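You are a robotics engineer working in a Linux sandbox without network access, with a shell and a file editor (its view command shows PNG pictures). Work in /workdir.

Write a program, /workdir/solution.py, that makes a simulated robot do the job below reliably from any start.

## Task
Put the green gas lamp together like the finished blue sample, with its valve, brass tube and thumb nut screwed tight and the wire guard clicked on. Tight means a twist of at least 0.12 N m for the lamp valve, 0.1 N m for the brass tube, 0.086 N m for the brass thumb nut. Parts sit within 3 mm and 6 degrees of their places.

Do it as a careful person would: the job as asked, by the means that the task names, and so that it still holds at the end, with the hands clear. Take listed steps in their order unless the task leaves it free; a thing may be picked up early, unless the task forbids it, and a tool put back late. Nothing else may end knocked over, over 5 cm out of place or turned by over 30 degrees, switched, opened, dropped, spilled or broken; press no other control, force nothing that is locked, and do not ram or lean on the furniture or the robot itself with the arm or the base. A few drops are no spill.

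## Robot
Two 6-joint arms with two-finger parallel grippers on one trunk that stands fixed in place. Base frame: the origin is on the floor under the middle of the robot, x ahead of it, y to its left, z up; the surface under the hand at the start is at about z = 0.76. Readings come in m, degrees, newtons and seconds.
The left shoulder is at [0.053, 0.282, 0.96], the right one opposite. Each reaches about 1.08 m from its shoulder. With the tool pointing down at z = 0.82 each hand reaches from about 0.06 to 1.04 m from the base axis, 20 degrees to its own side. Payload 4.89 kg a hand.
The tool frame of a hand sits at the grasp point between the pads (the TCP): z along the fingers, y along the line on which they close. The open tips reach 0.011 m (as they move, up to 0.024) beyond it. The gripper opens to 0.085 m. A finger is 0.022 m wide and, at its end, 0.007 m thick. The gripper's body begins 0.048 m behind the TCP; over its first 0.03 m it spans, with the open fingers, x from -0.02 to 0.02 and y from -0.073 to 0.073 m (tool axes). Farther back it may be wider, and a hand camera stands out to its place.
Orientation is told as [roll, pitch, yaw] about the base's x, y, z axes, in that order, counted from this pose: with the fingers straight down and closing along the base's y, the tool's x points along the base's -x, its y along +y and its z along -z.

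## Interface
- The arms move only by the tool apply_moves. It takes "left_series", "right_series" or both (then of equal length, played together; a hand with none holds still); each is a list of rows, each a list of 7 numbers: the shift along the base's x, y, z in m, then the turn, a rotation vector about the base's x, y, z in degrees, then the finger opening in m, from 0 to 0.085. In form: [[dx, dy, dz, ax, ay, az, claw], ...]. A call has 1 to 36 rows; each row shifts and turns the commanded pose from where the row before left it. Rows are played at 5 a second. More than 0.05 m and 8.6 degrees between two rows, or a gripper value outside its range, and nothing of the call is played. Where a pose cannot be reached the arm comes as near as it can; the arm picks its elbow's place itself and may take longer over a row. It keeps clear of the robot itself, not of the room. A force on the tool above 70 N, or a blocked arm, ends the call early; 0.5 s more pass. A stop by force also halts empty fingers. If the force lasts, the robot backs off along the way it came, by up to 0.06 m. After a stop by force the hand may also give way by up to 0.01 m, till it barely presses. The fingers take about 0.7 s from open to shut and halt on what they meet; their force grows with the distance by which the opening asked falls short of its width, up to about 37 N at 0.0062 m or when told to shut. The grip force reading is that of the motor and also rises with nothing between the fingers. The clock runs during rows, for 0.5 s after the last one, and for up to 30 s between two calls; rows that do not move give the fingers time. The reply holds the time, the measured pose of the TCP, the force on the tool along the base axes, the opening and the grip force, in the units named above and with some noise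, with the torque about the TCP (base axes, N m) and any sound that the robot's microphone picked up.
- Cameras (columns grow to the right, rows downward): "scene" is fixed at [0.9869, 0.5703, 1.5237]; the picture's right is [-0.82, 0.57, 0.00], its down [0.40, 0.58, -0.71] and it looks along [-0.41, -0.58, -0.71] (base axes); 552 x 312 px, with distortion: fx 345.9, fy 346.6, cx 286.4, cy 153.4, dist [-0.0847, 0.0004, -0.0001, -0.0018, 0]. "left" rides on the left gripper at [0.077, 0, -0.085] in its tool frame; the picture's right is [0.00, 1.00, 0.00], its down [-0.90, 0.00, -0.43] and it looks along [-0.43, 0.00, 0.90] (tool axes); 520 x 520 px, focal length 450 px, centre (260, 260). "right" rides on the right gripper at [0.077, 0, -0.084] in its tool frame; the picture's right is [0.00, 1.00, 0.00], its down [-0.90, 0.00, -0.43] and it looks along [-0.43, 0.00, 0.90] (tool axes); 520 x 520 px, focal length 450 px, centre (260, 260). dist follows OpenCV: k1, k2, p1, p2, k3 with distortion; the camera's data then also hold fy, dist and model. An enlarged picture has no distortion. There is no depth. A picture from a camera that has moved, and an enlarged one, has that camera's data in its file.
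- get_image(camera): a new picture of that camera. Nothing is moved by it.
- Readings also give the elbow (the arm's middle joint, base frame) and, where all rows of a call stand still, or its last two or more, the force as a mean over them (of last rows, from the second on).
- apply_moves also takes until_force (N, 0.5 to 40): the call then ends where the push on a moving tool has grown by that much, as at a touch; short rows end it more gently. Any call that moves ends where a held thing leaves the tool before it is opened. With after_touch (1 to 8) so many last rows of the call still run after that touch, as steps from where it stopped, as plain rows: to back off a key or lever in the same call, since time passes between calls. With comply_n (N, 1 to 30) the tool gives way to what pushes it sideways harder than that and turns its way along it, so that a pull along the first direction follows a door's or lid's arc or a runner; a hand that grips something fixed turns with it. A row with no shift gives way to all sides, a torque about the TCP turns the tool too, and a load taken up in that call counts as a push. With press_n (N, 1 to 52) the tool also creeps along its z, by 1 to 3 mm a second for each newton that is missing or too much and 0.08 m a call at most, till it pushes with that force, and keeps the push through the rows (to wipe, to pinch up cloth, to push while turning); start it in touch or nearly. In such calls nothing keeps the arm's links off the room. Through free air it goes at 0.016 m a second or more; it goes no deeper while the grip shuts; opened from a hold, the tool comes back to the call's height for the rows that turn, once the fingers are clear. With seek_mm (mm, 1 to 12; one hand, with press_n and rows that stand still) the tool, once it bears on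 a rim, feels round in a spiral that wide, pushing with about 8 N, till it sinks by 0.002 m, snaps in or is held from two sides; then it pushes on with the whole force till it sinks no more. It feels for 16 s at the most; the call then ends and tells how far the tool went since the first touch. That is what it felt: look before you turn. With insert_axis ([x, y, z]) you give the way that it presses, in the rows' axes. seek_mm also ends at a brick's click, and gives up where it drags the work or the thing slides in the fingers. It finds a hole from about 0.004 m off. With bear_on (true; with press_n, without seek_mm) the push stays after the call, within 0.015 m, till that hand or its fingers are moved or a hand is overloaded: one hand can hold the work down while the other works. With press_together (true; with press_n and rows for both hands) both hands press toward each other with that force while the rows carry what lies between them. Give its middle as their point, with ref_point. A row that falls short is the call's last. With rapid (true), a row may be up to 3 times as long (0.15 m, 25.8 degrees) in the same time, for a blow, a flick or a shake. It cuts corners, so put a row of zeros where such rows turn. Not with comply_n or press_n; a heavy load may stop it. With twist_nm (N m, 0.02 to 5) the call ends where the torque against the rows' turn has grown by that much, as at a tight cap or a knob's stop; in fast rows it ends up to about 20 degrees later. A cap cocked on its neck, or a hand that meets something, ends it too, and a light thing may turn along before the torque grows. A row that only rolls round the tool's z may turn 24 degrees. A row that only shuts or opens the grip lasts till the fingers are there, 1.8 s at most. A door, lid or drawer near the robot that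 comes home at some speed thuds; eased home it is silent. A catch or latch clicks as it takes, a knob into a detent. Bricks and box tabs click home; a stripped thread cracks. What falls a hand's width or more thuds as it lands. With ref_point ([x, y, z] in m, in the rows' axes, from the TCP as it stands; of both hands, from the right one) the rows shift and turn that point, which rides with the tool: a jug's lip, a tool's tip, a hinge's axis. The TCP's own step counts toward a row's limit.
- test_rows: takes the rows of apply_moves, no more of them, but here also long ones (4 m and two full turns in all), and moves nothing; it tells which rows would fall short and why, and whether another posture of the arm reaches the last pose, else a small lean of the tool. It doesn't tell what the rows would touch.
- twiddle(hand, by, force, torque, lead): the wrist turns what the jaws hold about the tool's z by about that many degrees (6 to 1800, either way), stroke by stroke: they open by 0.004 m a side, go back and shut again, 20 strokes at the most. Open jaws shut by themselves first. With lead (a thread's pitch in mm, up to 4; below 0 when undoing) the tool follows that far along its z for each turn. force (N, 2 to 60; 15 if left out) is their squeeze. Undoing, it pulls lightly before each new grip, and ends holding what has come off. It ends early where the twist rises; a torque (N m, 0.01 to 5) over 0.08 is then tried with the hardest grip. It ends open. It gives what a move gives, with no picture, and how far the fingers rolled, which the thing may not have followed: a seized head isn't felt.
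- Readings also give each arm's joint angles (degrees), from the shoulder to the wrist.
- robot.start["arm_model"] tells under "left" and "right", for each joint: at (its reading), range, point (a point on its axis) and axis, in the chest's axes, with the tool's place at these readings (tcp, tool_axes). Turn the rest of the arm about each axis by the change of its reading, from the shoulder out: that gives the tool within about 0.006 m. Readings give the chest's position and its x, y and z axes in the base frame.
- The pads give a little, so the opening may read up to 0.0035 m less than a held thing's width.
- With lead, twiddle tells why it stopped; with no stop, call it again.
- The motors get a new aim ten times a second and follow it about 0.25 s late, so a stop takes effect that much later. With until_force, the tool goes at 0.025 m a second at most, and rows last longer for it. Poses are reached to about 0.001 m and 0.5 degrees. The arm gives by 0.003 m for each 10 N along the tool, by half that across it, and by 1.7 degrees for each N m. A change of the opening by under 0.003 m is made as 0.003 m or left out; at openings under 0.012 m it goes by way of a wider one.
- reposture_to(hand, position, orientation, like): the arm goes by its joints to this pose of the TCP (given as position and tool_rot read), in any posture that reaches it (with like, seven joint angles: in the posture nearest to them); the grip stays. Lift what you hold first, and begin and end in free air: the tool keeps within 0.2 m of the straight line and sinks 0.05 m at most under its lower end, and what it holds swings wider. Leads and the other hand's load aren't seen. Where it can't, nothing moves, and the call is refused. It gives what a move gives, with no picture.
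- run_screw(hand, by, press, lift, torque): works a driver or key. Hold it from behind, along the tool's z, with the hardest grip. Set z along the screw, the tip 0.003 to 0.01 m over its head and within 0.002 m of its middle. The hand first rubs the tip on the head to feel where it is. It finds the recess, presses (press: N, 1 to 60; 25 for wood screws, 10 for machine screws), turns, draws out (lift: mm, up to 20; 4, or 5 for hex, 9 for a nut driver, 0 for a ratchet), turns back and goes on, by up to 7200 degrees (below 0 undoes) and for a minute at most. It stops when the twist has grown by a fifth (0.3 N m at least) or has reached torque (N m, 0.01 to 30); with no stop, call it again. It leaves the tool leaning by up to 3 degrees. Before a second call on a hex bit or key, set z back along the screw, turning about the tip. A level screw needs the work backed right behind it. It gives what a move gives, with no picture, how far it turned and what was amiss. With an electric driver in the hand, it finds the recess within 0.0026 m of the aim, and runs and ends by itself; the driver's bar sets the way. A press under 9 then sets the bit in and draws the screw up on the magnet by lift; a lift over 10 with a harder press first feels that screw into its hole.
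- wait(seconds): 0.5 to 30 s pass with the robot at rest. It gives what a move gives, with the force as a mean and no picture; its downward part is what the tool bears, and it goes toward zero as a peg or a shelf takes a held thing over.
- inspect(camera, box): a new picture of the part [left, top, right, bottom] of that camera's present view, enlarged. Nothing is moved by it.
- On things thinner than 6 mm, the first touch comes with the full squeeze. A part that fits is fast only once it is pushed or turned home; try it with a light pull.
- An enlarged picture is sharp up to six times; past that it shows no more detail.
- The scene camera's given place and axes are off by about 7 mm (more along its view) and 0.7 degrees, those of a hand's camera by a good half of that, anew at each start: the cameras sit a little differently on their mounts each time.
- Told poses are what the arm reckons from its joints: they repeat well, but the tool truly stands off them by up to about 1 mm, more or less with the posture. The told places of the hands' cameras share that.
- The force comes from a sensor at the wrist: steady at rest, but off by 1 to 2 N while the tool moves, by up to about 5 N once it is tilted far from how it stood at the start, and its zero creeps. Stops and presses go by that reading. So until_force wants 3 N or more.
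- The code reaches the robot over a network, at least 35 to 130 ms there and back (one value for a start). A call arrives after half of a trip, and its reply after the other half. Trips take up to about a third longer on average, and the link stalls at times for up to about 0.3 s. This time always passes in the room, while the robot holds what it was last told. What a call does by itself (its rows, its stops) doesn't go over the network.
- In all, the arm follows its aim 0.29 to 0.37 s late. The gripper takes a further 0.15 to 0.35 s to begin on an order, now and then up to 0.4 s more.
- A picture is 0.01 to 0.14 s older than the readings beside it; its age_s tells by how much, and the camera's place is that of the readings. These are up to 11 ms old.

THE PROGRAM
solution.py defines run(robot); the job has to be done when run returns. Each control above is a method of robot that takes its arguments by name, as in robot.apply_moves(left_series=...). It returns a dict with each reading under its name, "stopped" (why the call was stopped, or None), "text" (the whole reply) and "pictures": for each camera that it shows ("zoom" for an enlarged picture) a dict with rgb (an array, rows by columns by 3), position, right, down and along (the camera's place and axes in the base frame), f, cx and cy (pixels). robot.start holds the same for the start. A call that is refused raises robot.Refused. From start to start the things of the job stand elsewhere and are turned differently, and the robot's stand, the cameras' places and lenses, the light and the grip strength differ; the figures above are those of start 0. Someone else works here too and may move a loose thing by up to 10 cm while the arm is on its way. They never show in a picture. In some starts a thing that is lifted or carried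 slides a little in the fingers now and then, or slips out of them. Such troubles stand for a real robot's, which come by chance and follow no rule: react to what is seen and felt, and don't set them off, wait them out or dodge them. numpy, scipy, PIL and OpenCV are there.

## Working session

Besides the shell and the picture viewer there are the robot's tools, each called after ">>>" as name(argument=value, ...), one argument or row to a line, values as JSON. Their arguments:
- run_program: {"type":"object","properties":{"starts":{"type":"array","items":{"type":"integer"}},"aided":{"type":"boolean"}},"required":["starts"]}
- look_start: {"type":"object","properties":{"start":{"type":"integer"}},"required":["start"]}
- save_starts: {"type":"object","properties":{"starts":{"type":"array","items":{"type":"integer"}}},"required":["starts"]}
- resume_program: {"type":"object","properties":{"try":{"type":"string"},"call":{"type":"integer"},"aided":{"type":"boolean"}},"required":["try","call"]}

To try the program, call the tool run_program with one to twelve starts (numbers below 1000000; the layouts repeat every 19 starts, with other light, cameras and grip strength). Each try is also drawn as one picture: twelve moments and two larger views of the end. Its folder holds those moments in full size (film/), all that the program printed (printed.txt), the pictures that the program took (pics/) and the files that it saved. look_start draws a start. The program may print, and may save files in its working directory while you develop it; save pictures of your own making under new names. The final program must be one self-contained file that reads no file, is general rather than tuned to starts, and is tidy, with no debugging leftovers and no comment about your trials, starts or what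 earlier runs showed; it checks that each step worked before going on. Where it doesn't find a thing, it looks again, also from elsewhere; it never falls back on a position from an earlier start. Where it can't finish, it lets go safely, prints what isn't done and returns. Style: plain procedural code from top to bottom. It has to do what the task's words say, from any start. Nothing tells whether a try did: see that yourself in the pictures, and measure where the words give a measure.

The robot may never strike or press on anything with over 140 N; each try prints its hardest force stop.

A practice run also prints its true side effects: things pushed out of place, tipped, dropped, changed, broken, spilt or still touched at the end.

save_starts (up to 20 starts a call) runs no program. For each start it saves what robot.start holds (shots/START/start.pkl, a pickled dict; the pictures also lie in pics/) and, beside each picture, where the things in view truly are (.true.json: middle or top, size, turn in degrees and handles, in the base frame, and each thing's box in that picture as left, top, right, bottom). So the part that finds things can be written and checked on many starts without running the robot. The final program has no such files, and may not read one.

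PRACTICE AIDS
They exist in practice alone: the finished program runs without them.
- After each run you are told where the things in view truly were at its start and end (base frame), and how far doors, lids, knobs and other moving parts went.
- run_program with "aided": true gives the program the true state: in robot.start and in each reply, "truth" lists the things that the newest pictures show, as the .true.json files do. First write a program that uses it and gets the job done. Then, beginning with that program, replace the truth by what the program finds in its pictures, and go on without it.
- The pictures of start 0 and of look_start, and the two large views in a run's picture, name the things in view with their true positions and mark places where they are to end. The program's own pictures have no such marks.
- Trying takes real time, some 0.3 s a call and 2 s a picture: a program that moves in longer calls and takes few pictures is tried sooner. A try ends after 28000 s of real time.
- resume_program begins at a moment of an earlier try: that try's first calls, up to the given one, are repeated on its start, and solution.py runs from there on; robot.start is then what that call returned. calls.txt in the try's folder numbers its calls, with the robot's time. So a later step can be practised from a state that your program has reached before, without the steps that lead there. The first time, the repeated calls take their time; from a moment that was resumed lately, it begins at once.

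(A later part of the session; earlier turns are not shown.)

```bash
cd /workdir && cat src/60_handle.py src/70_survey.py
```

```text
# ---------------------------------------------------------------- ways to take hold of a part
# A grasp is (width, the part's pose in the tool frame).

# Standing: width, and height of the finger tips over the part's foot (mm).
TOP_GRIPS = dict(cartridge=(10.4, 97.3), valve=(32, 10), holder=(56.3, 5), tube=(17, 12.5), burner=(22, 2.5),
                 mantle=(20.7, 5), glass=(50, 44), guard=(17.8, 86), hood=(22, 11.5), nut=(21.7, 2.5))
# Lying: width, the pads' least distance from the foot, their depth under the axis (mm), and the
# range of the hand's slant toward the part's top (degrees).
SIDE_GRIPS = dict(valve=[(45.5, 3, 13, -40, 55)], tube=[(17, 3, 6, -40, 55)], burner=[(22, 2, 6, -40, 30)],
                  mantle=[(20.7, 3, 7, -40, 55), (20.7, 17, 7, -40, 20)], glass=[(50, 15, 15, -40, 40), (50, 45, 15, -40, 40)],
                  guard=[(17.8, 82.5, 11, 20, 30), (17.8, 82.5, 16, 40, 55), (64, 2, 16, -40, 30)],
                  nut=[(21.7, 2, 8.5, -40, 30)])
# Lying, by the two ends: length and the pads' depth under the axis (mm).
END_GRIPS = dict(valve=(43, 13), tube=(35, 6), burner=(21, 8.5), mantle=(33, 7), nut=(13, 8.5))
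# Upside down: width, and the height over the table at which the part is that wide (mm).
UPSET_GRIPS = dict(holder=(64.9, 13.5), hood=(75.9, 19.7), nut=(21.7, 10))
FRAIL = ("mantle", "glass")
TOPPLE = (-65, 45)  # to turn a part over, the hand takes it with the first lean and lets go with the second
SPARE = 0.014  # by how much the fingers open wider than the part


def top_grasps(name, pose, leans=(0,)):
    size, height = np.array(TOP_GRIPS[name]) * MM
    yaws = np.arange(-180, 180, 15)
    if name == "valve":
        yaws = np.degrees(np.arctan2(pose[1][1, 0], pose[1][0, 0])) + np.array([0, 15, -15, 180, 165, 195])
    for lean in leans:
        for yaw in yaws:
            axes = tool_axes(yaw, lean)
            tip = pose[0] + UP * height
            if lean:
                lower = axes[:, 0] * -np.sign(axes[2, 0])
                tip = tip + unit(lower * [1, 1, 0]) * min(0.3 * size, 0.006) - lower * PAD
            yield size, compose(invert((tip - axes[:, 2] * tip_length(size), axes)), pose)


def side_grasps(name, pose, slants):
    along = pose[1][:, 2]
    across = unit(cross(UP, along))
    over = cross(along, across)
    aside = across * np.sign(across @ pose[1][:, 0]) * 0.0068 if name == "valve" else 0
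    for slant in slants:
        sine, cosine = np.sin(np.radians(slant)), np.cos(np.radians(slant))
        z = -along * sine - over * cosine
        for size, start, depth, least, most in SIDE_GRIPS.get(name, []):
            tip = pose[0] + aside + along * (start * MM + PAD * cosine) + over * (PAD * abs(sine) - depth * MM)
            for y in (across, -across) if least <= slant <= most else ():
                at = tip - z * tip_length(size * MM), np.stack([cross(y, z), y, z], 1)
                yield size * MM, compose(invert(at), pose)


def pinch(pose, point, axes, size, depth):
    """The grasp that has point well inside the pads, whose lowest corner is depth under it."""
    lower = axes[:, 0] * -np.sign(axes[2, 0].round(3))
    margin = depth / (-axes[2, 2] - lower[2])
    tip = point + axes[:, 2] * margin + lower * (min(margin, PAD) - PAD)
    return size, compose(invert((tip - axes[:, 2] * tip_length(size), axes)), pose)


def end_grasps(name, pose):
    size, depth = np.array(END_GRIPS[name]) * MM
    yaw = np.degrees(np.arctan2(pose[1][1, 2], pose[1][0, 2]))
    return [pinch(pose, pose[0] + pose[1][:, 2] * size / 2, tool_axes(yaw + side, lean), size, depth)
            for side in (-90, 90) for lean in (-45, -30, -15, 0, 15, 30, 45, 55)]


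def upset_grasps(name, pose, leans):
    size, height = np.array(UPSET_GRIPS[name]) * MM
    return [pinch(pose, np.append(pose[0][:2], TABLE + height), tool_axes(yaw, lean), size, height - 0.003)
            for yaw in range(-180, 180, 15) for lean in leans]


def any_grasps(name, pose):
    if is_upset(pose):
        return upset_grasps(name, pose, (20, 0, -20, -40, TOPPLE[0]))
    if is_lying(pose):
        return list(side_grasps(name, pose, (-40, -20, 0, 20, 30, 40, 50))) + (end_grasps(name, pose) if name in END_GRIPS else [])
    return list(top_grasps(name, pose, (0, 10, 20, 30)))


def tool_for(pose, held):
    """Where the tool is when the part that it holds is at pose."""
    return compose(pose, invert(held))


def backed(pose, by):
    return shifted(pose, -pose[1][:, 2] * by)


def strain(hand, pose):
    """A small cost (as m of room) for postures near the joints' ends."""
    joints = joints_for(hand, pose)
    spare = np.minimum(joints - LIMITS[:, 0], LIMITS[:, 1] - joints)
    return 0.004 * np.exp(-spare / 20).sum() + 2e-5 * abs(joints[5])


def sight(hand, pose, point, around):
    """The least room (m) between the posts and the camera's line of sight to a point."""
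    eye = compose(pose, now.mount[hand])[0]
    return distances(point + np.linspace(0.15, 1, 10)[:, None] * (eye - point), around).min()


def ease_of(hand, grasp, pose, around):
    """How easily a hand comes to a part at pose or leaves it there, as m of room; None if it can't."""
    at, room = tool_for(pose, grasp[1]), 0.02
    for other in (at, backed(at, 0.07), shifted(at, UP * 0.04)):
        room = min(room, clearance(hand, other, grasp[0] + SPARE, around))
        if room < 0.005:
            return None
    seen = sight(hand, shifted(backed(at, 0.06), -at[1][:, 0] * 0.04), at[0] + at[1][:, 2] * 0.015, around)
    return (room - strain(hand, at) - 0.3 * max(0.02 - seen, 0) - 0.006 * np.hypot(*at[1][:2, 2])
            + now.chance.uniform(0, 0.003 * min(now.setbacks, 3)))


def ranked(grasps, pose, around):
    """(ease, hand, grasp) for all that have room, the best first."""
    found = [(ease_of(hand, grasp, pose, around), hand, grasp) for grasp in grasps for hand in SIDE]
    return best_first(entry for entry in found if entry[0] is not None)


# ---------------------------------------------------------------- looking closely

KEYED = ("valve", "guard")  # parts that show how they are turned about their own axis
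ROUND = dict(cartridge="nipple", valve="neck", guard="boss")  # pieces that look the same however the part is turned


def level_frame(pose):
    """Axes along and across a lying part, and up."""
    along = unit(pose[1][:, 2] * [1, 1, 0]) if is_lying(pose) else EX
    return np.stack([along, cross(UP, along), UP], 1)


def slack_of(name, pose):
    """How a part that rests on the table can be off, in its level frame."""
    keyed = 8 * (name in KEYED)
    return (3, 3, 0.3, keyed, 0.5, 5) if is_lying(pose) else (3, 3, 0.3, 0, 0, keyed)


def turned_about(name, pose, axis, degrees):
    """The pose turned about the part's middle."""
    axes = turn(axis, degrees) @ pose[1]
    return middle_of(name, pose) - axes[:, 2] * MIDDLE[name], axes


def flipped(name, pose):
    """The pose of a part that rests in the same place with its two ends changed over."""
    if is_lying(pose):
        return turned_about(name, pose, pose[1][:, 0], 180)
    return pose[0] + pose[1][:, 2] * UPSET[name] * MM, pose[1] @ turn(EX, 180)


def fit_resting(view, name, pose, radius):
    """The pose of a part that is within radius of pose, at its height and turned a little, and how well it matches."""
    yaws = range(-15, 16, 3) if is_lying(pose) else range(-30, 31, 6) if name in KEYED else [0]
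    starts = slides(view, name, [turned_about(name, pose, UP, yaw) for yaw in yaws], radius)
    found, match = best_of(refine([view], name, start, slack_of(name, start), level_frame(start)) for start, _ in starts[:4])
    return shifted(found, UP * (middle_of(name, pose) - middle_of(name, found))[2]), match


def measure(hand, name, pose, radius=0.01):
    """The exact pose of a part that is near pose, from an enlarged picture."""
    if name == "cartridge":
        return measure(hand, "nipple", pose, radius)
    view = close_view(hand, name, pose, radius)
    found, match = fit_resting(view, name, pose, radius)
    if name in (END_GRIPS if is_lying(pose) else UPSET) and pose[0][2] < TABLE + 0.04:
        reverse, rival = fit_resting(view, name, flipped(name, found), radius)
        if rival > match + (-0.04 if is_upset(pose) else 0.04):
            found, match = reverse, rival
    if match < (0.35 if name in now.built else 0.5):
        raise Setback(f"the {name} doesn't show where it was")
    return found


def shows_at(hand, name, pose):
    """Whether a picture shows the part at pose, to 3 mm."""
    mark = ROUND.get(name, name) if not is_lying(pose) else name
    view, middle = close_view(hand, mark, pose), middle_of(mark, pose)
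    starts = [pose] + [start for start, _ in slides(view, mark, [pose], 0.003, unit(middle - view["at"]))]
    found, match = best_of(refine([view], mark, start, (1, 1, 2, 2, 2, 0)) for start in starts)
    return match > 0.4 and np.linalg.norm(middle_of(mark, found) - middle) < 0.003


def look_pose(hand, pose, opening):
    """The pose shifted so that the camera looks more nearly along the fingers at what is under them."""
    around = posts()
    for by in (0.055, 0.04, 0.02):
        aside = shifted(pose, -pose[1][:, 0] * by)
        room = min(clearance(hand, between(pose, aside, share), opening, around) for share in (0.5, 1))
        if room > 0.006 and tip_height(aside, opening) > 0.01:
            return aside
    return pose


def holds(hand):
    return width(hand) > now.claw[hand] + 0.0015


def check_hold(hand):
    """Measures how the part sits in the fingers, where it may have slid down; tells whether it shows there."""
    name, held = now.load[hand]
    if not holds(hand):
        raise Setback(f"the {name} has left the fingers")
    expected = compose(tool(hand), held)
    view = close_view(hand, name, shifted(expected, -UP * 0.004), 0.01)
    ray, frame = unit(middle_of(name, expected) - view["at"]), view["tool"][1]
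    spin = (0.7, 1.5, 6 * (name in KEYED)) if abs(held[1][2, 2]) > 0.98 else (3, 3, 3)
    start, _ = slides(view, name, [expected], 0.003, ray)[0]
    pose, match = refine([view], name, start, (1.5, 1, 0.3, *spin), frame, prior=expected)
    lower = [shifted(expected, -UP * drop * MM) for drop in (1.5, 3, 5, 7, 9, 12, 15, 18, 21, 24, 28)]
    fits = [refine([view], name, start, (1.5, 1, 3, 2, 6, max(spin[2], 1)), frame, (2, 1.5, 1, 1, 0.6, 0.4, 0.3, 0.3), prior)
            for start, prior in slides(view, name, lower, 0.005, ray)[:4]]
    pose, match = best_of(fits + [(pose, match + 0.05)])
    if match > 0.45:
        now.load[hand] = name, compose(invert(view["tool"]), pose)
    return match > 0.45


# ---------------------------------------------------------------- picking up and setting down

def come_to(hand, name, at, back):
    """Brings the open fingers round a part, along the tool's axis."""
    glide(hand, line(now.aim[hand], backed(at, back), 0.02) + line(backed(at, back), backed(at, min(back, 0.04)), 0.01))
    if feel(hand, at, 5, 0.004) and np.linalg.norm(tool(hand)[0] - at[0]) > 2.5 * MM:
        raise Setback(f"the fingers met something on their way to the {name}")


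def grip(hand, name, size):
    set_claw(hand, size - 0.005 if name in FRAIL else 0)
    if not -0.0035 < width(hand) - size < 0.002:
        raise Setback(f"the fingers shut to {width(hand) / MM:.0f} mm on the {name}")


def pick(hand, name, grasp):
    """Looks closely and takes the part; tells False, with the hand empty, if the grasp doesn't suit how it really lies."""
    size, held = grasp
    back, planned = 0.07 if name in ("glass", "guard") else 0.06, now.things[name]
    travel(hand, look_pose(hand, backed(tool_for(planned, held), back), size + SPARE), size + SPARE)
    pose = now.things[name] = measure(hand, name, planned)
    at = tool_for(pose, held)
    if pose[1][:, 2] @ planned[1][:, 2] < 0.9 or min(clearance(hand, backed(at, by), size + SPARE, posts(name)) for by in (0, back)) < 0.002:
        return False
    come_to(hand, name, at, back)
    if not shows_at(hand, name, pose):
        raise Setback(f"the {name} isn't between the fingers")
    grip(hand, name, size)
    place, axes = compose(invert(tool(hand)), pose)
    now.load[hand], now.taken = (name, (np.array([place[0], held[0][1], place[2]]), axes)), now.things.pop(name)
    move(hand, shifted(now.aim[hand], UP * (0.009 if name == "cartridge" else 0.03)), 0.006)
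    return True


def let_go(hand, back=0.06):
    now.load[hand] = None
    set_claw(hand, width(hand) + SPARE)
    move(hand, backed(now.aim[hand], back), 0.012)


def lower_and_let_go(hand):
    """Puts down a part right where it is, however it hangs in the fingers."""
    feel(hand, shifted(now.aim[hand], -UP * max(tip_height(now.aim[hand], width(hand) + SPARE) - 0.003, 0)), 4)
    let_go(hand)


def set_down(hand, pose):
    name = now.load[hand][0]

    def tool_at(height):
        return shifted(tool_for(pose, now.load[hand][1]), UP * height)

    if name == "cartridge":
        move(hand, tool_at(0.009), 0.008)
    else:
        travel(hand, tool_at(0.035))
        if check_hold(hand):
            glide(hand, line(now.aim[hand], tool_at(0.012), 0.006), until_force=10)
    if not feel(hand, tool_at(-0.012), 4, 0.0012):
        lower_and_let_go(hand)
        raise Setback(f"the {name} didn't touch the table where it should have")
    if name != "cartridge" and tool(hand)[0][2] > tool_at(0.008)[0][2] and check_hold(hand) and tool(hand)[0][2] > tool_at(0.008)[0][2]:
        now.clutter.append((*pose[0][:2], 0.05, TABLE + 0.01))
        raise Setback(f"the {name} met something on its way to the table")
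    now.things[name] = pose
    let_go(hand)
    if name == "cartridge":
        now.things[name] = measure(hand, name, pose)
    elif 20 < tilt_of(pose) < 80:
        survey()
    elif not shows_at(hand, name, pose):
        raise Setback(f"the {name} hasn't stayed where it was put")


# ---------------------------------------------------------------- the survey and the cameras' calibration

def survey():
    """Looks over the table from above with both hands, and from more places while something is missing."""
    wanted = ["sample", "cartridge"] + [name for name in ORDER if name not in now.built]
    views = []
    for attempt in range(3):
        for hand in sorted(SIDE, key=lambda hand: now.parked[hand]):
            for x, y in ((0.66, 0.11), (0.66, 0.33)):
                dx, dy, yaw = now.chance.uniform(-1, 1, 3) * [0.05, 0.08, 25] * (attempt + now.setbacks > 1 or attempt > 0)
                travel(hand, (np.array([x + dx, SIDE[hand] * y + dy, 1.15]), tool_axes(yaw, 6)), 0.085)
                views.append(wide_view(hand))
                views[-1]["hues"] = hues_of(views[-1])
        now.table = find_table(views)
        things = locate(views, wanted)
        if all(name in things for name in wanted[1:]):
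            break
    now.things, now.clutter = things, find_clutter(views, things)
    pose_of("cartridge")


def pose_of(name):
    if name not in now.things:
        raise Setback(f"the {name} isn't found")
    return now.things[name]


def touch_table(hand):
    """Finds the table's height in this arm's own reckoning."""
    grid, around = cells(0.02).reshape(-1, 3), posts()
    grid = grid[[inset(at) > 0.04 for at in grid]]
    merits = np.minimum(distances(grid, around), 0.06) - 0.1 * np.hypot(grid[:, 0] - 0.72, grid[:, 1] - 0.1 * SIDE[hand])
    poses = ((at + UP * tip_length(0.02), tool_axes(yaw)) for at in grid[np.argsort(-merits)] for yaw in (0, 45, -45))
    pose = next((pose for pose in poses if all(clearance(hand, backed(pose, by), 0.02, around) > 0.02 for by in (0, 0.04))), None)
    if pose is None:
        raise Setback("no free place on the table")
    travel(hand, backed(pose, 0.04), 0.02)
    if not feel(hand, backed(pose, -0.02), 3.5, 0.002):
        raise Setback("the fingers didn't touch the table")
    if tool(hand)[0][2] - pose[0][2] > 0.008:
        raise Setback("the fingers met something on their way to the table")
    move(hand, backed(now.aim[hand], 0.004))
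    feel(hand, backed(now.aim[hand], -0.008), 3.5, 0.0005)
    now.rise[hand] += tool(hand)[0][2] - pose[0][2]
    now.aim[hand] = tool(hand)
    move(hand, backed(pose, 0.05))


# From where a hand looks at a part to calibrate its camera: offset (m) and yaw.
LOOKS = [(0, 0, 0.19, 0), (0, 0, 0.07, 0), (0, 0, 0.07, 80), (0, 0, 0.19, 80), (0, 0.06, 0.13, 0), (-0.045, 0, 0.11, 0),
         (0.06, 0, 0.11, 0), (0, -0.06, 0.13, 0), (0, 0, 0.19, -80), (0, 0, 0.07, -80)]


def looks_at(hand, name):
    at, around = middle_of(name, now.things[name]), posts(name)
    poses = [(now.things[name][0] + offset, tool_axes(yaw)) for *offset, yaw in LOOKS]
    return [pose for pose in poses if clearance(hand, pose, 0.085, around) > 0.018 and sight(hand, pose, at, around) > 0.012]


def sighting(view, name, pose, radius):
    """The part's middle in the camera's own axes, with its distance taken from its size; None if it doesn't match."""
    ray = unit(middle_of(name, pose) - view["at"])
    start, _ = slides(view, name, [shifted(pose, ray * depth) for depth in np.linspace(-0.6, 0.6, 7) * radius], radius, ray)[0]
    found, match = refine([view], name, start, (3, 3, 6, 0, 0, 0), view["axes"], (1.5, 1.5, 1, 1, 0.6, 0.4, 0.3, 0.3))
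    return (middle_of(name, found) - view["at"]) @ view["axes"] if match > 0.5 else None


def calibrate(hand):
    """Finds how the camera sits on the hand, from pictures of one standing part from many sides."""
    standing = [name for name in ("holder", "hood", "burner", "nut") if name in now.things and tilt_of(now.things[name]) < 20]
    if not standing:
        raise Setback("no part stands where the cameras can be calibrated on it")
    touch_table(hand)
    name = max(standing, key=lambda name: len(looks_at(hand, name)) + now.chance.uniform(0, 3 * now.setbacks))
    first, height, sights = now.mount[hand], middle_of(name, now.things[name])[2], []

    def mount_for(guess):
        return compose(first, (guess[:3], Rotation.from_rotvec(guess[3:6]).as_matrix()))

    def errors(guess):
        found = [guess[:3] / 0.04, guess[3:6] / 0.07]
        for at, seen in sights:
            eye, axes = compose(at, mount_for(guess))
            local = (np.append(guess[6:], height) - eye) @ axes
            found.append(np.append(local[:2] - seen[:2] * local[2] / seen[2], 0.04 * (local[2] - seen[2])) / MM)
        return np.concatenate(found)

    guess = np.r_[np.zeros(6), now.things[name][0][:2]]
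    for pose in looks_at(hand, name):
        travel(hand, pose, 0.085)
        radius = 0.016 if len(sights) < 4 else 0.008
        view = close_view(hand, name, now.things[name], radius)
        seen = sighting(view, name, now.things[name], radius)
        if seen is not None:
            sights.append((view["tool"], seen))
            guess = least_squares(errors, guess, x_scale=MM, loss="soft_l1", f_scale=0.3).x
            now.mount[hand], now.things[name] = mount_for(guess), (np.append(guess[6:], TABLE), np.eye(3))
    if len(sights) < 6 or np.abs(errors(guess)[6:]).mean() > 0.3:
        now.mount[hand] = first
        raise Setback(f"the {hand} camera's pictures of the {name} don't agree")
    now.calibrated[hand] = True
```

```bash
cd /workdir && cat src/75_plan.py src/80_mount.py src/90_run.py
```

```text
# ---------------------------------------------------------------- arranging the parts on the table

STAND = 0.095  # the radius that the cartridge's feet take up


def loose_parts():
    return [name for name in ORDER if name in now.things and name not in now.built]


def lamp_before(name):
    """Posts for the lamp at the work spot, as it will be when this part's turn comes."""
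    parts = ["cartridge"] + ORDER[:ORDER.index(name)]
    return [post for part in parts for post in posts_of(part, (now.spot + UP * SEAT[part], now.things["cartridge"][1]))]


def lane_to(spot):
    """Posts for the room that the cartridge needs on its way to spot."""
    start, axes = now.things["cartridge"]
    low = np.array([post for post in posts_of("cartridge", (start, axes)) if post[3] < TABLE + 0.03])
    steps = np.linspace(0, spot - start, int(gap(spot, start) / 0.012) + 1)[1:]
    return np.vstack([low + [*step[:2], 0, 0] for step in steps] + [(*spot[:2], STAND, TABLE)])


def room_beside(found, lane):
    """The least level distance between two sets of posts."""
    found = np.array(found)
    return (distances(np.c_[found[:, :2], np.zeros(len(found))], lane) - found[:, 2]).min()


def in_the_way(spot):
    lane = lane_to(spot)
    return [name for name in loose_parts() if room_beside(posts_of(name, now.things[name]), lane) < 0.005]


def choose_spot():
    """Where to build the lamp: both hands reach down on it there, and little has to be cleared away."""
    start, fixed = now.things["cartridge"][0], posts("cartridge", *ORDER)
    fixed, best = fixed[(fixed[:, 3] > TABLE + 0.015) | (fixed[:, 0] > 2)], None
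    for spot in [start] + [at for at in cells(0.01).reshape(-1, 3) if inset(at) > 0.07 and abs(at[1]) < 0.2 and at[0] < 0.85]:
        if min(joints_for(hand, (spot + UP * 0.35, tool_axes(0)))[2] for hand in SIDE) < LIMITS[2, 0] + 2:
            continue
        cost = 0.5 * len(in_the_way(spot)) + 60 * max(0.135 - distances(spot[None] + UP * 0.05, fixed)[0], 0)
        if spot is not start:
            cost += 1 + 3 * gap(spot, start) + 20 * max(0.1 - inset(spot), 0) + 300 * max(0.008 - room_beside(fixed, lane_to(spot)), 0)
        if best is None or cost < best[0]:
            best = cost, spot
    if best is None:
        raise Setback("no place to build the lamp")
    return best[1]


def free_spots(name, near):
    """(cost, place) for some places where the part can be put down, well apart from one another."""
    size = max(r for r, _ in STEPS[name]) * MM + 0.012 * (name == "valve")
    grid = cells(0.015).reshape(-1, 3)
    grid = grid[[inset(at) > size + 0.02 and abs(at[1]) < 0.5 and reach_to(at) < 0.87 for at in grid]]
    room = distances(grid, np.vstack([posts(name), lane_to(now.spot)])) - size
    costs = 0.3 * np.maximum(0.06 - room, 0) + 0.02 * np.hypot(*(grid - near).T[:2]) + 0.1 * np.maximum(0.07 - np.array([inset(at) for at in grid]), 0)
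    chosen = []
    for index in np.argsort(costs):
        if room[index] > 0.012 and len(chosen) < 16 and all(gap(grid[index], at) > 0.05 for _, at in chosen):
            chosen.append((costs[index], grid[index]))
    return chosen


def on_table(name, axes):
    """The pose with these axes in which the part touches the table, with its middle over the origin."""
    lowest = np.vstack(hull_of(SHAPES[name], (np.zeros(3), axes)))[:, 2].min()
    return -UP * lowest - axes[:, 2] * [1, 1, 0] * MIDDLE[name], axes


def moves_of(name, pose, options, righting):
    """(hand, grasp, where the part is let go, how it then rests), the best first. If righting, it comes to
    stand; one that is upside down is leant so far over that it falls on its foot. Else it rests as it did."""
    around, toppling, usable, plans = posts(name), righting and is_upset(pose), [], {}
    barred = np.vstack([around, lane_to(now.spot)])
    for ease, hand, grasp in options:
        rest = on_table(name, tool_axes(0, TOPPLE[1]) @ grasp[1][1] if toppling else np.eye(3) if righting else pose[1])
        if tool_for(rest, grasp[1])[1][2, 2] < -0.2 and (tilt_of(rest) < 75 or not righting):
            usable.append((ease, hand, grasp, rest))
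    spots = free_spots(name, middle_of(name, pose)) if usable else []
    for (ease, hand, grasp, rest), (cost, spot), yaw in product(usable[:12], spots, range(0, 360, 30)):
        target = compose((spot, turn(UP, yaw)), rest)
        there = ease_of(hand, grasp, target, around)
        if there is not None and room_beside(posts_of(name, target), barred) > 0.008:
            outcome = (spot, np.eye(3)) if toppling else target
            kind = *spot, yaw * (name in KEYED or is_lying(outcome))
            plans.setdefault(kind, []).append((min(ease, there) + 0.3 * (ease + there) - cost, hand, grasp, target, outcome))
    return [plan[1:] for plan in best_first(best_first(alike)[0] for alike in plans.values())]


def is_handy(name, pose):
    """Whether the part can be taken on from there when its turn comes: straight down, or to be stood up."""
    around = np.vstack([posts(name, "cartridge"), lamp_before(name)])
    if tilt_of(pose) < 20:
        return any((ease_of(hand, grasp, pose, around) or 0) > 0.004 for grasp in top_grasps(name, pose) for hand in SIDE)
    grasps = upset_grasps(name, pose, TOPPLE[:1]) if is_upset(pose) else side_grasps(name, pose, (30, 40, 50))
    options = [option for option in ranked(grasps, pose, around) if option[0] > 0.004]
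    return any(is_handy(name, outcome) for *_, outcome in moves_of(name, pose, options[:3], True))


def best_move(name, pose, options):
    """(hand, grasp, where to let go) that leaves the part standing, or else resting in a better place; None if there is none."""
    for righting in (True, False) if tilt_of(pose) > 20 else (True,):
        for hand, grasp, target, outcome in moves_of(name, pose, options, righting):
            if is_handy(name, outcome):
                return hand, grasp, target
    return None


def plan_move(name, *without):
    pose = now.things[name]
    return best_move(name, pose, ranked(any_grasps(name, pose), pose, posts(name, *without)))


def pushers(name, way, length):
    """(room, hand, start, end) for some ways to push the part that far along the table with shut fingers."""
    middle, own = middle_of(name, now.things[name]), np.array(posts_of(name, now.things[name]))
    rear = middle - way * ((middle[:2] - own[:, :2]) @ way[:2] + own[:, 2]).max()
    everything, others = posts(), posts(name)
    for hand, (yaw, toward, lean, apart) in product(SIDE, now.chance.uniform([0, 0, 0, 0.008], [360, 360, 55, 0.03], (300, 4))):
        axes = turn(heading(toward), lean) @ tool_axes(yaw)
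        start = rear - way * apart - axes[:, 2] * tip_length(0), axes
        start = shifted(start, UP * (0.002 - tip_height(start, 0)))
        end, room = shifted(start, way * (length + apart - 0.008)), 0.01
        for pose, around in [(backed(start, by), everything) for by in (0, 0.03, 0.06)] + [(at, others) for at in line(start, end, 0.03)]:
            room = min(room, clearance(hand, pose, 0, around)) if room > 0.002 else room
        if room > 0.002:
            yield room - strain(hand, start) - 0.006 * np.sin(np.radians(lean)), hand, start, end


def plan_push(name):
    """(hand, start, end) of a push after which the part can be taken, or at least lies nearer; None if there is none."""
    pose, around, options = now.things[name], posts(name), []
    own, middle = np.array(posts_of(name, pose)), middle_of(name, pose)
    for angle, length in product(range(0, 360, 20), (0.04, 0.07, 0.1)):
        way = heading(angle)
        lane = np.vstack([own + [*way[:2] * by, 0, 0] for by in np.arange(0.01, length + MM, 0.01)])
        moved, edge = shifted(pose, way * length), inset(middle + way * length)
        if room_beside(lane, around) < min(room_beside(own, around), 0.004) - 0.003 or edge < 0.02:
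            continue
        grasps = ranked(any_grasps(name, moved)[::1 if is_lying(pose) else 5], moved, around)
        if len(grasps) > 1 or reach_to(middle + way * length) < max(reach_to(middle) - 0.02, 0.8):
            merit = min(len(grasps), 10) + 50 * min(room_beside(posts_of(name, moved), around), 0.06) + 200 * min(edge, 0.06)
            options.append((merit - 20 * length + now.chance.uniform(0, 2), way, length))
    return next((plan[1:] for _, way, length in best_first(options) for plan in best_first(pushers(name, way, length))), None)


def push(hand, name, start, end):
    travel(hand, backed(start, 0.06), 0.004)
    come_to(hand, name, start, 0.06)
    feel(hand, end, 6, 0.003)
    move(hand, between(now.aim[hand], start, 0.1))
    move(hand, backed(now.aim[hand], 0.04), 0.01)
    survey()


def relocate(name):
    """Moves a part to a handy place. If it is hemmed in, a neighbour is moved instead, or it is pushed out."""
    own = np.array(posts_of(name, now.things[name]))
    near = [part for part in loose_parts() if part != name and room_beside(posts_of(part, now.things[part]), own) < 0.05]
    part, plan = name, plan_move(name)
    if not plan and near and plan_move(name, *near):
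        near.sort(key=lambda part: room_beside(posts_of(part, now.things[part]), own))
        part, plan = next(((part, plan) for part, plan in zip(near, map(plan_move, near)) if plan), (name, None))
    if plan:
        if pick(plan[0], part, plan[1]):
            set_down(plan[0], plan[2])
        return
    plan = plan_push(name)
    if not plan:
        raise Setback(f"no way to move the {name}")
    push(plan[0], name, *plan[1:])


def bring_cartridge():
    now.spot = choose_spot()
    for _ in range(10):
        if in_the_way(now.spot):
            relocate(in_the_way(now.spot)[0])
    if in_the_way(now.spot):
        raise Setback("the cartridge's way doesn't get clear")
    pose, around = now.things["cartridge"], posts("cartridge")
    if gap(pose[0], now.spot) == 0:
        return
    target = now.spot, pose[1]
    for _, hand, grasp in ranked(any_grasps("cartridge", pose), pose, around):
        if all(ease_of(hand, grasp, between(pose, target, share), around) for share in (0.25, 0.5, 0.75, 1)):
            if not pick(hand, "cartridge", grasp):
                continue
            set_down(hand, target)
            now.spot = now.things["cartridge"][0]
            return
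    raise Setback("no way to carry the cartridge")


def make_room(name):
    """Moves a part away while that is easy, if the growing lamp would come to bar the way to it."""
    for _ in range(4):
        pose, around = pose_of(name), np.vstack([posts("cartridge", *ORDER), lamp_before(name)])
        if any((ease_of(hand, grasp, pose, around) or 0) > 0.003 for grasp in any_grasps(name, pose) for hand in SIDE):
            return
        relocate(name)


def fetch(name):
    """Gets the part upright into a hand that points straight down; gives that hand."""
    for _ in range(8):
        pose = pose_of(name)
        options = ranked(top_grasps(name, pose), pose, posts(name)) if tilt_of(pose) < 20 else []
        if not options:
            relocate(name)
        elif pick(options[0][1], name, options[0][2]):
            return options[0][1]
    raise Setback(f"the {name} doesn't come to stand where a hand can take it")


# ---------------------------------------------------------------- mounting

# What a part is aimed at, how far over its seat it clears the lamp, and how far over it it first touches (mm).
FITS = dict(valve=("nipple", 7, 4.5), holder=("neck", 9, 0), tube=("neck", 6, 4), burner=("tube", 9, 0),
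            mantle=("burner", 10.5, 0), glass=("holder", 70, 0), guard=("holder", 78, 1.6), hood=("boss", 26, 0),
            nut=("stud", 6, 4.8))
# Threads: the lead (mm), the most turn that they take (degrees), the twist asked for and the twist to turn to (N m).
THREADS = dict(valve=(1.65, 1500, 0.12, 0.18), tube=(1.45, 1500, 0.1, 0.14), nut=(0.94, 2400, 0.086, 0.14))
FIRST_TURN, LAST_TURN = 90, 60  # degrees that are kept for starting a thread and for tightening it
OVER_KNOB = 0.027  # finger tips this high over the valve's foot pass over its knob


def seat_of(name, proud=0.0):
    return now.things["cartridge"][0] + UP * (SEAT[name] + proud), now.things["cartridge"][1]


def aim_at(hand, mark, pose):
    """Measures where the lamp's axis is, by a round piece of it that is near pose."""
    by = (measure(hand, mark, pose, 0.008)[0] - pose[0]) * [1, 1, 0]
    now.things.update({name: shifted(now.things[name], by) for name in now.built})


def best_yaw(hand, poses_for, *without):
    """The tool's axes at which all of poses_for(axes) have the most room beside the lamp."""
    around, options = posts(*now.built, *without), []
    for yaw in range(-180, 180, 10):
        poses = poses_for(tool_axes(yaw))
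        rolls = [joints_for(hand, pose)[5] for pose in poses]
        room = min(clearance(hand, pose, width(hand) + SPARE, around) for pose in poses)
        if room > 0.004 and np.ptp(rolls) < 180:
            options.append((min(room, 0.03) - max(strain(hand, pose) for pose in poses) + now.chance.uniform(0, 0.003 * now.setbacks), yaw))
    if not options:
        raise Setback(f"the {hand} hand has no room over the lamp")
    return tool_axes(max(options)[1])


def screwed(pose, degrees, axis=None):
    """The pose turned clockwise, seen from above, on the spot or about the vertical through the point axis."""
    spin = turn(UP, -degrees)
    return pose[0] if axis is None else axis + spin @ (pose[0] - axis), spin @ pose[1]


def press(hand, force, poses=None, **seek):
    stopped = play(hand, poses or [now.aim[hand]] * 8, press_n=force, **seek)
    now.aim[hand] = tool(hand) if seek else (np.append(now.aim[hand][0][:2], tool(hand)[0][2]), now.aim[hand][1])
    if stopped and not seek:
        raise Setback(f"the {hand} hand was stopped: {stopped}")


def leave_on_lamp(hand, name):
    """Lets go of a part and makes sure by a picture that it sits on the lamp."""
    now.things[name] = seat_of(name, now.proud)
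    let_go(hand, 0.05)
    if not shows_at(hand, name, now.things[name]):
        raise Setback(f"the {name} doesn't show in its place on the lamp")


def put_on(name):
    """Sets the part on the lamp; a screw part is given its first turn."""
    hand = fetch(name)
    mark, clear, touch = FITS[name][0], FITS[name][1] * MM, FITS[name][2] * MM
    now.offered, now.proud, now.sounds = name, touch, []

    def tool_at(axes, height, aside=0.0):
        return seat_of(name)[0] + UP * height - axes @ (now.load[hand][1][0] + EX * aside), axes

    def poses_for(axes):
        turned = turn(UP, -FIRST_TURN * (name in THREADS)) @ axes
        return [tool_at(axes, clear + 0.015, 0.055), tool_at(axes, clear + 0.015), tool_at(axes, 0), tool_at(turned, 0)]

    def height_over_seat():
        return tool(hand)[0][2] - tool_at(axes, 0)[0][2]

    axes = best_yaw(hand, poses_for)
    look = poses_for(axes)[0]
    while -1 < clearance(hand, look, width(hand), posts(), now.load[hand]) < 0.002 and look[0][2] < 1.15:
        look = shifted(look, UP * 0.004)
    travel(hand, look)
    aim_at(hand, mark, seat_of(mark))
    if not check_hold(hand) or tilt_of(now.load[hand][1]) < 177:
        raise Setback(f"the {name} sits askew in the fingers")
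    beside, over = poses_for(axes)[:2]
    glide(hand, line(now.aim[hand], beside, 0.02) + line(beside, over, 0.02) + [over] + line(over, tool_at(axes, clear + 0.005), 0.01))
    touched = feel(hand, tool_at(axes, touch - 0.008), 4, 0.0015)
    most = touch + (1.3 if name in THREADS else 3) * MM
    if height_over_seat() > most:
        check_hold(hand)
    if touched and most < height_over_seat() < clear + 0.002:
        press(hand, 6, seek_mm=2)
        press(hand, 1)
    if not (touched and holds(hand)) or height_over_seat() > most:
        raise Setback(f"the {name} stopped {height_over_seat() / MM:.1f} mm over its seat")
    if name in THREADS:
        start, axis = now.aim[hand], compose(now.aim[hand], now.load[hand][1])[0]
        press(hand, 5, [screwed(start, angle, axis) for angle in np.linspace(0, FIRST_TURN, 13)[1:]])
        press(hand, 1, [now.aim[hand]] * 4)
    leave_on_lamp(hand, name)
    now.built.append(name)


def go_over_lamp(name, tips):
    """Brings a hand to look at a part on the lamp. Gives the hand, and the tool's place over the
    part's foot and its axes when the finger tips are that far over the foot."""
    size = TOP_GRIPS[name][0] * MM
    hand, over = min(SIDE, key=lambda hand: now.parked[hand]), UP * (tips + tip_length(size))
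    now.things[name] = seat_of(name, now.proud)

    def poses_for(axes):
        at = now.things[name][0] + over, axes
        return [shifted(backed(at, 0.05), -axes[:, 0] * 0.055), backed(at, 0.05), at, screwed(at, 50), screwed(at, -50)]

    axes = best_yaw(hand, poses_for, name)
    travel(hand, poses_for(axes)[0], size + SPARE)
    return hand, over, axes


def is_on_lamp(name):
    """Looks whether a part that was brought to the lamp has stayed in its place there."""
    elsewhere = now.things.get(name)
    try:
        hand, _, _ = go_over_lamp(name, TOP_GRIPS[name][1] * MM)
        found = measure(hand, ROUND.get(name, name), now.things[name], 0.008)
        if shows_at(hand, name, found):
            return True
    except Setback:
        pass
    del now.things[name]
    if elsewhere is not None:
        now.things[name] = elsewhere
    return False


def reach_round(name, tips):
    """Brings open fingers round a part on the lamp, with the tool on the lamp's axis; gives the hand."""
    hand, over, axes = go_over_lamp(name, tips)
    aim_at(hand, ROUND.get(name, name), now.things[name])
    come_to(hand, name, (now.things[name][0] + over, axes), 0.05)
    return hand


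def free_turn(hand, way):
    """How many degrees the tool can turn from where it is: clockwise if way is 1, else the other way."""
    around, roll = posts(*now.built), joints_for(hand, now.aim[hand])[5]
    for degrees in range(10, 360, 10):
        pose = screwed(now.aim[hand], way * degrees)
        if abs(joints_for(hand, pose)[5] - roll) > degrees + 5 or clearance(hand, pose, width(hand), around) < 0.004:
            return degrees - 10


def turn_tight(hand, aimed, zero):
    """Turns on in small steps till the wrist holds the twist aimed at, or hardly any. Gives the most that it held."""
    twists = []
    while len(twists) < LAST_TURN // 5 - 1:
        press(hand, 5, [screwed(now.aim[hand], 5)] * 5)
        twists.append(now.reading[hand + "_torque"][2] - zero)
        if twists[-1] > aimed or len(twists) > 3 and max(twists) < 0.07:
            break
    press(hand, 1, [now.aim[hand]] * 4)
    return max(twists)


def tighten(name):
    """Screws a part down in strokes, slowly near its seat, since a stop at speed turns back and loosens
    the threads below. Wherever the twist rises, it tries whether the part gets tight."""
    lead, turn_left, asked, aimed = THREADS[name]
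    size, tips = TOP_GRIPS[name][0] * MM, OVER_KNOB if name == "valve" else TOP_GRIPS[name][1] * MM
    hand = reach_round(name, tips)
    back, ahead = free_turn(hand, -1), free_turn(hand, 1)
    axes, stroke = screwed(now.aim[hand], -back)[1], back + ahead - LAST_TURN
    zeros, twists = [], [0.0]

    def tool_at(degrees):
        proud = max(now.proud - lead * MM * degrees / 360, 0)
        return screwed((seat_of(name, proud)[0] + UP * (tips + tip_length(size)), axes), degrees)

    while twists[-1] < aimed and min(twists[-2:]) < asked + 0.015:
        if turn_left < 0 or len(twists) > 8:
            raise Setback(f"the {name} turns on without getting tight")
        set_claw(hand, size + SPARE)
        play(hand, [screwed(now.aim[hand], -angle) for angle in np.linspace(0, back, int(abs(back) / 22) + 2)[1:]])
        zeros.append(now.reading[hand + "_torque"][2])
        move(hand, tool_at(0))
        zeros.append(now.reading[hand + "_torque"][2])
        grip(hand, name, size)
        angles = [2]
        while angles[-1] < stroke:
            far_from_seat = now.proud > lead * MM * (angles[-1] + 110) / 360
            angles.append(min(angles[-1] + (7.5 if far_from_seat else 2.5), stroke))
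        if play(hand, [tool_at(angle) for angle in angles], twist_nm=min(0.04 + 0.02 * len(twists), 0.1)):
            twists.append(turn_tight(hand, aimed, np.mean(zeros[-6:])))
        back = (turn_between(tool(hand)[1], axes)[2] + 10) % 360 - 10
        turn_left, now.proud = turn_left - back, max(now.proud - lead * MM * back / 360, 0)
    now.proud = 0.0
    leave_on_lamp(hand, name)


def has_clicked():
    return any("snap" in sound or "click" in sound for sound in now.sounds)


def click_on():
    """Presses the guard down harder and harder till it clicks; if no click is heard, a light pull tells."""
    hand = reach_round("guard", TOP_GRIPS["guard"][1] * MM)
    grip(hand, "guard", TOP_GRIPS["guard"][0] * MM)
    for force in (12, 22, 32, 42, 52):
        if not has_clicked():
            press(hand, force)
    press(hand, 1)
    fast = has_clicked() or feel(hand, shifted(now.aim[hand], UP * 0.006), 3, 0.0004)
    press(hand, 1, [now.aim[hand]] * 4)
    if not fast:
        raise Setback("the guard didn't click")
    now.proud = 0.0
    leave_on_lamp(hand, "guard")


def mount(name):
    if gap(now.things["cartridge"][0], now.spot) > 0.015 and len(now.built) == 1:
        bring_cartridge()
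    if name not in now.built and name == now.offered and is_on_lamp(name):
        now.built.append(name)
    if name not in now.built:
        put_on(name)
    if name in THREADS:
        tighten(name)
    if name == "guard":
        click_on()


# ---------------------------------------------------------------- the job

TRIES = 6


def retreat(hand):
    """Draws the hand back from whatever it is at; it lets go first unless it carries something."""
    now.aim[hand] = tool(hand)
    if now.load[hand] and not holds(hand):
        now.load[hand] = None
    if not now.load[hand] and holds(hand):
        set_claw(hand, width(hand) + SPARE)
    if now.load[hand] and now.load[hand][0] == "cartridge":
        feel(hand, shifted(now.aim[hand], -UP * 0.02), 4, 0.0012)
        now.things["cartridge"] = compose(tool(hand), now.load[hand][1])
        let_go(hand)
    way = UP if now.load[hand] else -now.aim[hand][1][:, 2]
    pose, around = now.aim[hand], posts()
    for _ in range(14):
        higher = shifted(pose, way * 0.01)
        if clearance(hand, pose, width(hand), around, now.load[hand]) > 0.01 and pose[0][2] > TABLE + 0.06:
            break
        pose = higher if joints_for(hand, higher)[2] > 5 else pose
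    move(hand, pose, 0.006)


def empty_hands():
    """Brings the hands into the clear, and what they carry down onto the table."""
    for hand in SIDE:
        if now.parked[hand]:
            continue
        retreat(hand)
        if now.load[hand]:
            name, held = now.load[hand]
            plan = best_move(name, now.taken, [(0.02, hand, (width(hand), held))])
            set_down(hand, plan[2] if plan else now.taken)


def persist(step, *arguments):
    """Does a step; after a setback it empties the hands, looks over the table anew and tries again."""
    for now.setbacks in range(TRIES):
        try:
            if now.setbacks:
                empty_hands()
            if now.setbacks and step is not survey:
                survey()
            return step(*arguments)
        except Setback as setback:
            print(f"Setback: {setback}.")
    raise Setback("too many setbacks")


def begin(robot):
    now.robot, now.reading, now.chance, now.setbacks = robot, robot.start, np.random.default_rng(0), 0
    now.things, now.clutter, now.built, now.table, now.spot = {}, [], ["cartridge"], (0.3, 1.2, -0.8, 0.8), None
    now.offered, now.proud, now.sounds = None, 0.0, []
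    now.rise, now.load = dict.fromkeys(SIDE, 0.0), dict.fromkeys(SIDE)
    now.parked, now.calibrated = dict.fromkeys(SIDE, False), dict.fromkeys(SIDE, False)
    now.aim, now.claw, now.mount = {hand: tool(hand) for hand in SIDE}, dict.fromkeys(SIDE, 0.085), {}
    for hand in SIDE:
        picture = robot.start["pictures"][hand]
        axes = Rotation.from_matrix(np.stack([picture["right"], picture["down"], picture["along"]], 1)).as_matrix()
        now.mount[hand] = compose(invert(tool(hand)), (np.array(picture["position"]), axes))


def run(robot):
    begin(robot)
    to_do = list(ORDER)
    try:
        persist(survey)
        for hand in sorted(SIDE, key=lambda hand: now.parked[hand]):
            persist(calibrate, hand)
        persist(survey)
        persist(bring_cartridge)
        for name in ORDER:
            persist(make_room, name)
        for name in ORDER:
            persist(mount, name)
            to_do.remove(name)
    except Setback as setback:
        print(f"Giving up: {setback}.")
    try:
        empty_hands()
        for hand in SIDE:
            if not now.parked[hand]:
                park(hand)
    except Setback as setback:
        print(f"The hands aren't put away: {setback}.")
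    print("Not done: " + ", ".join(to_do) + "." if to_do else "The lamp is put together.")
```

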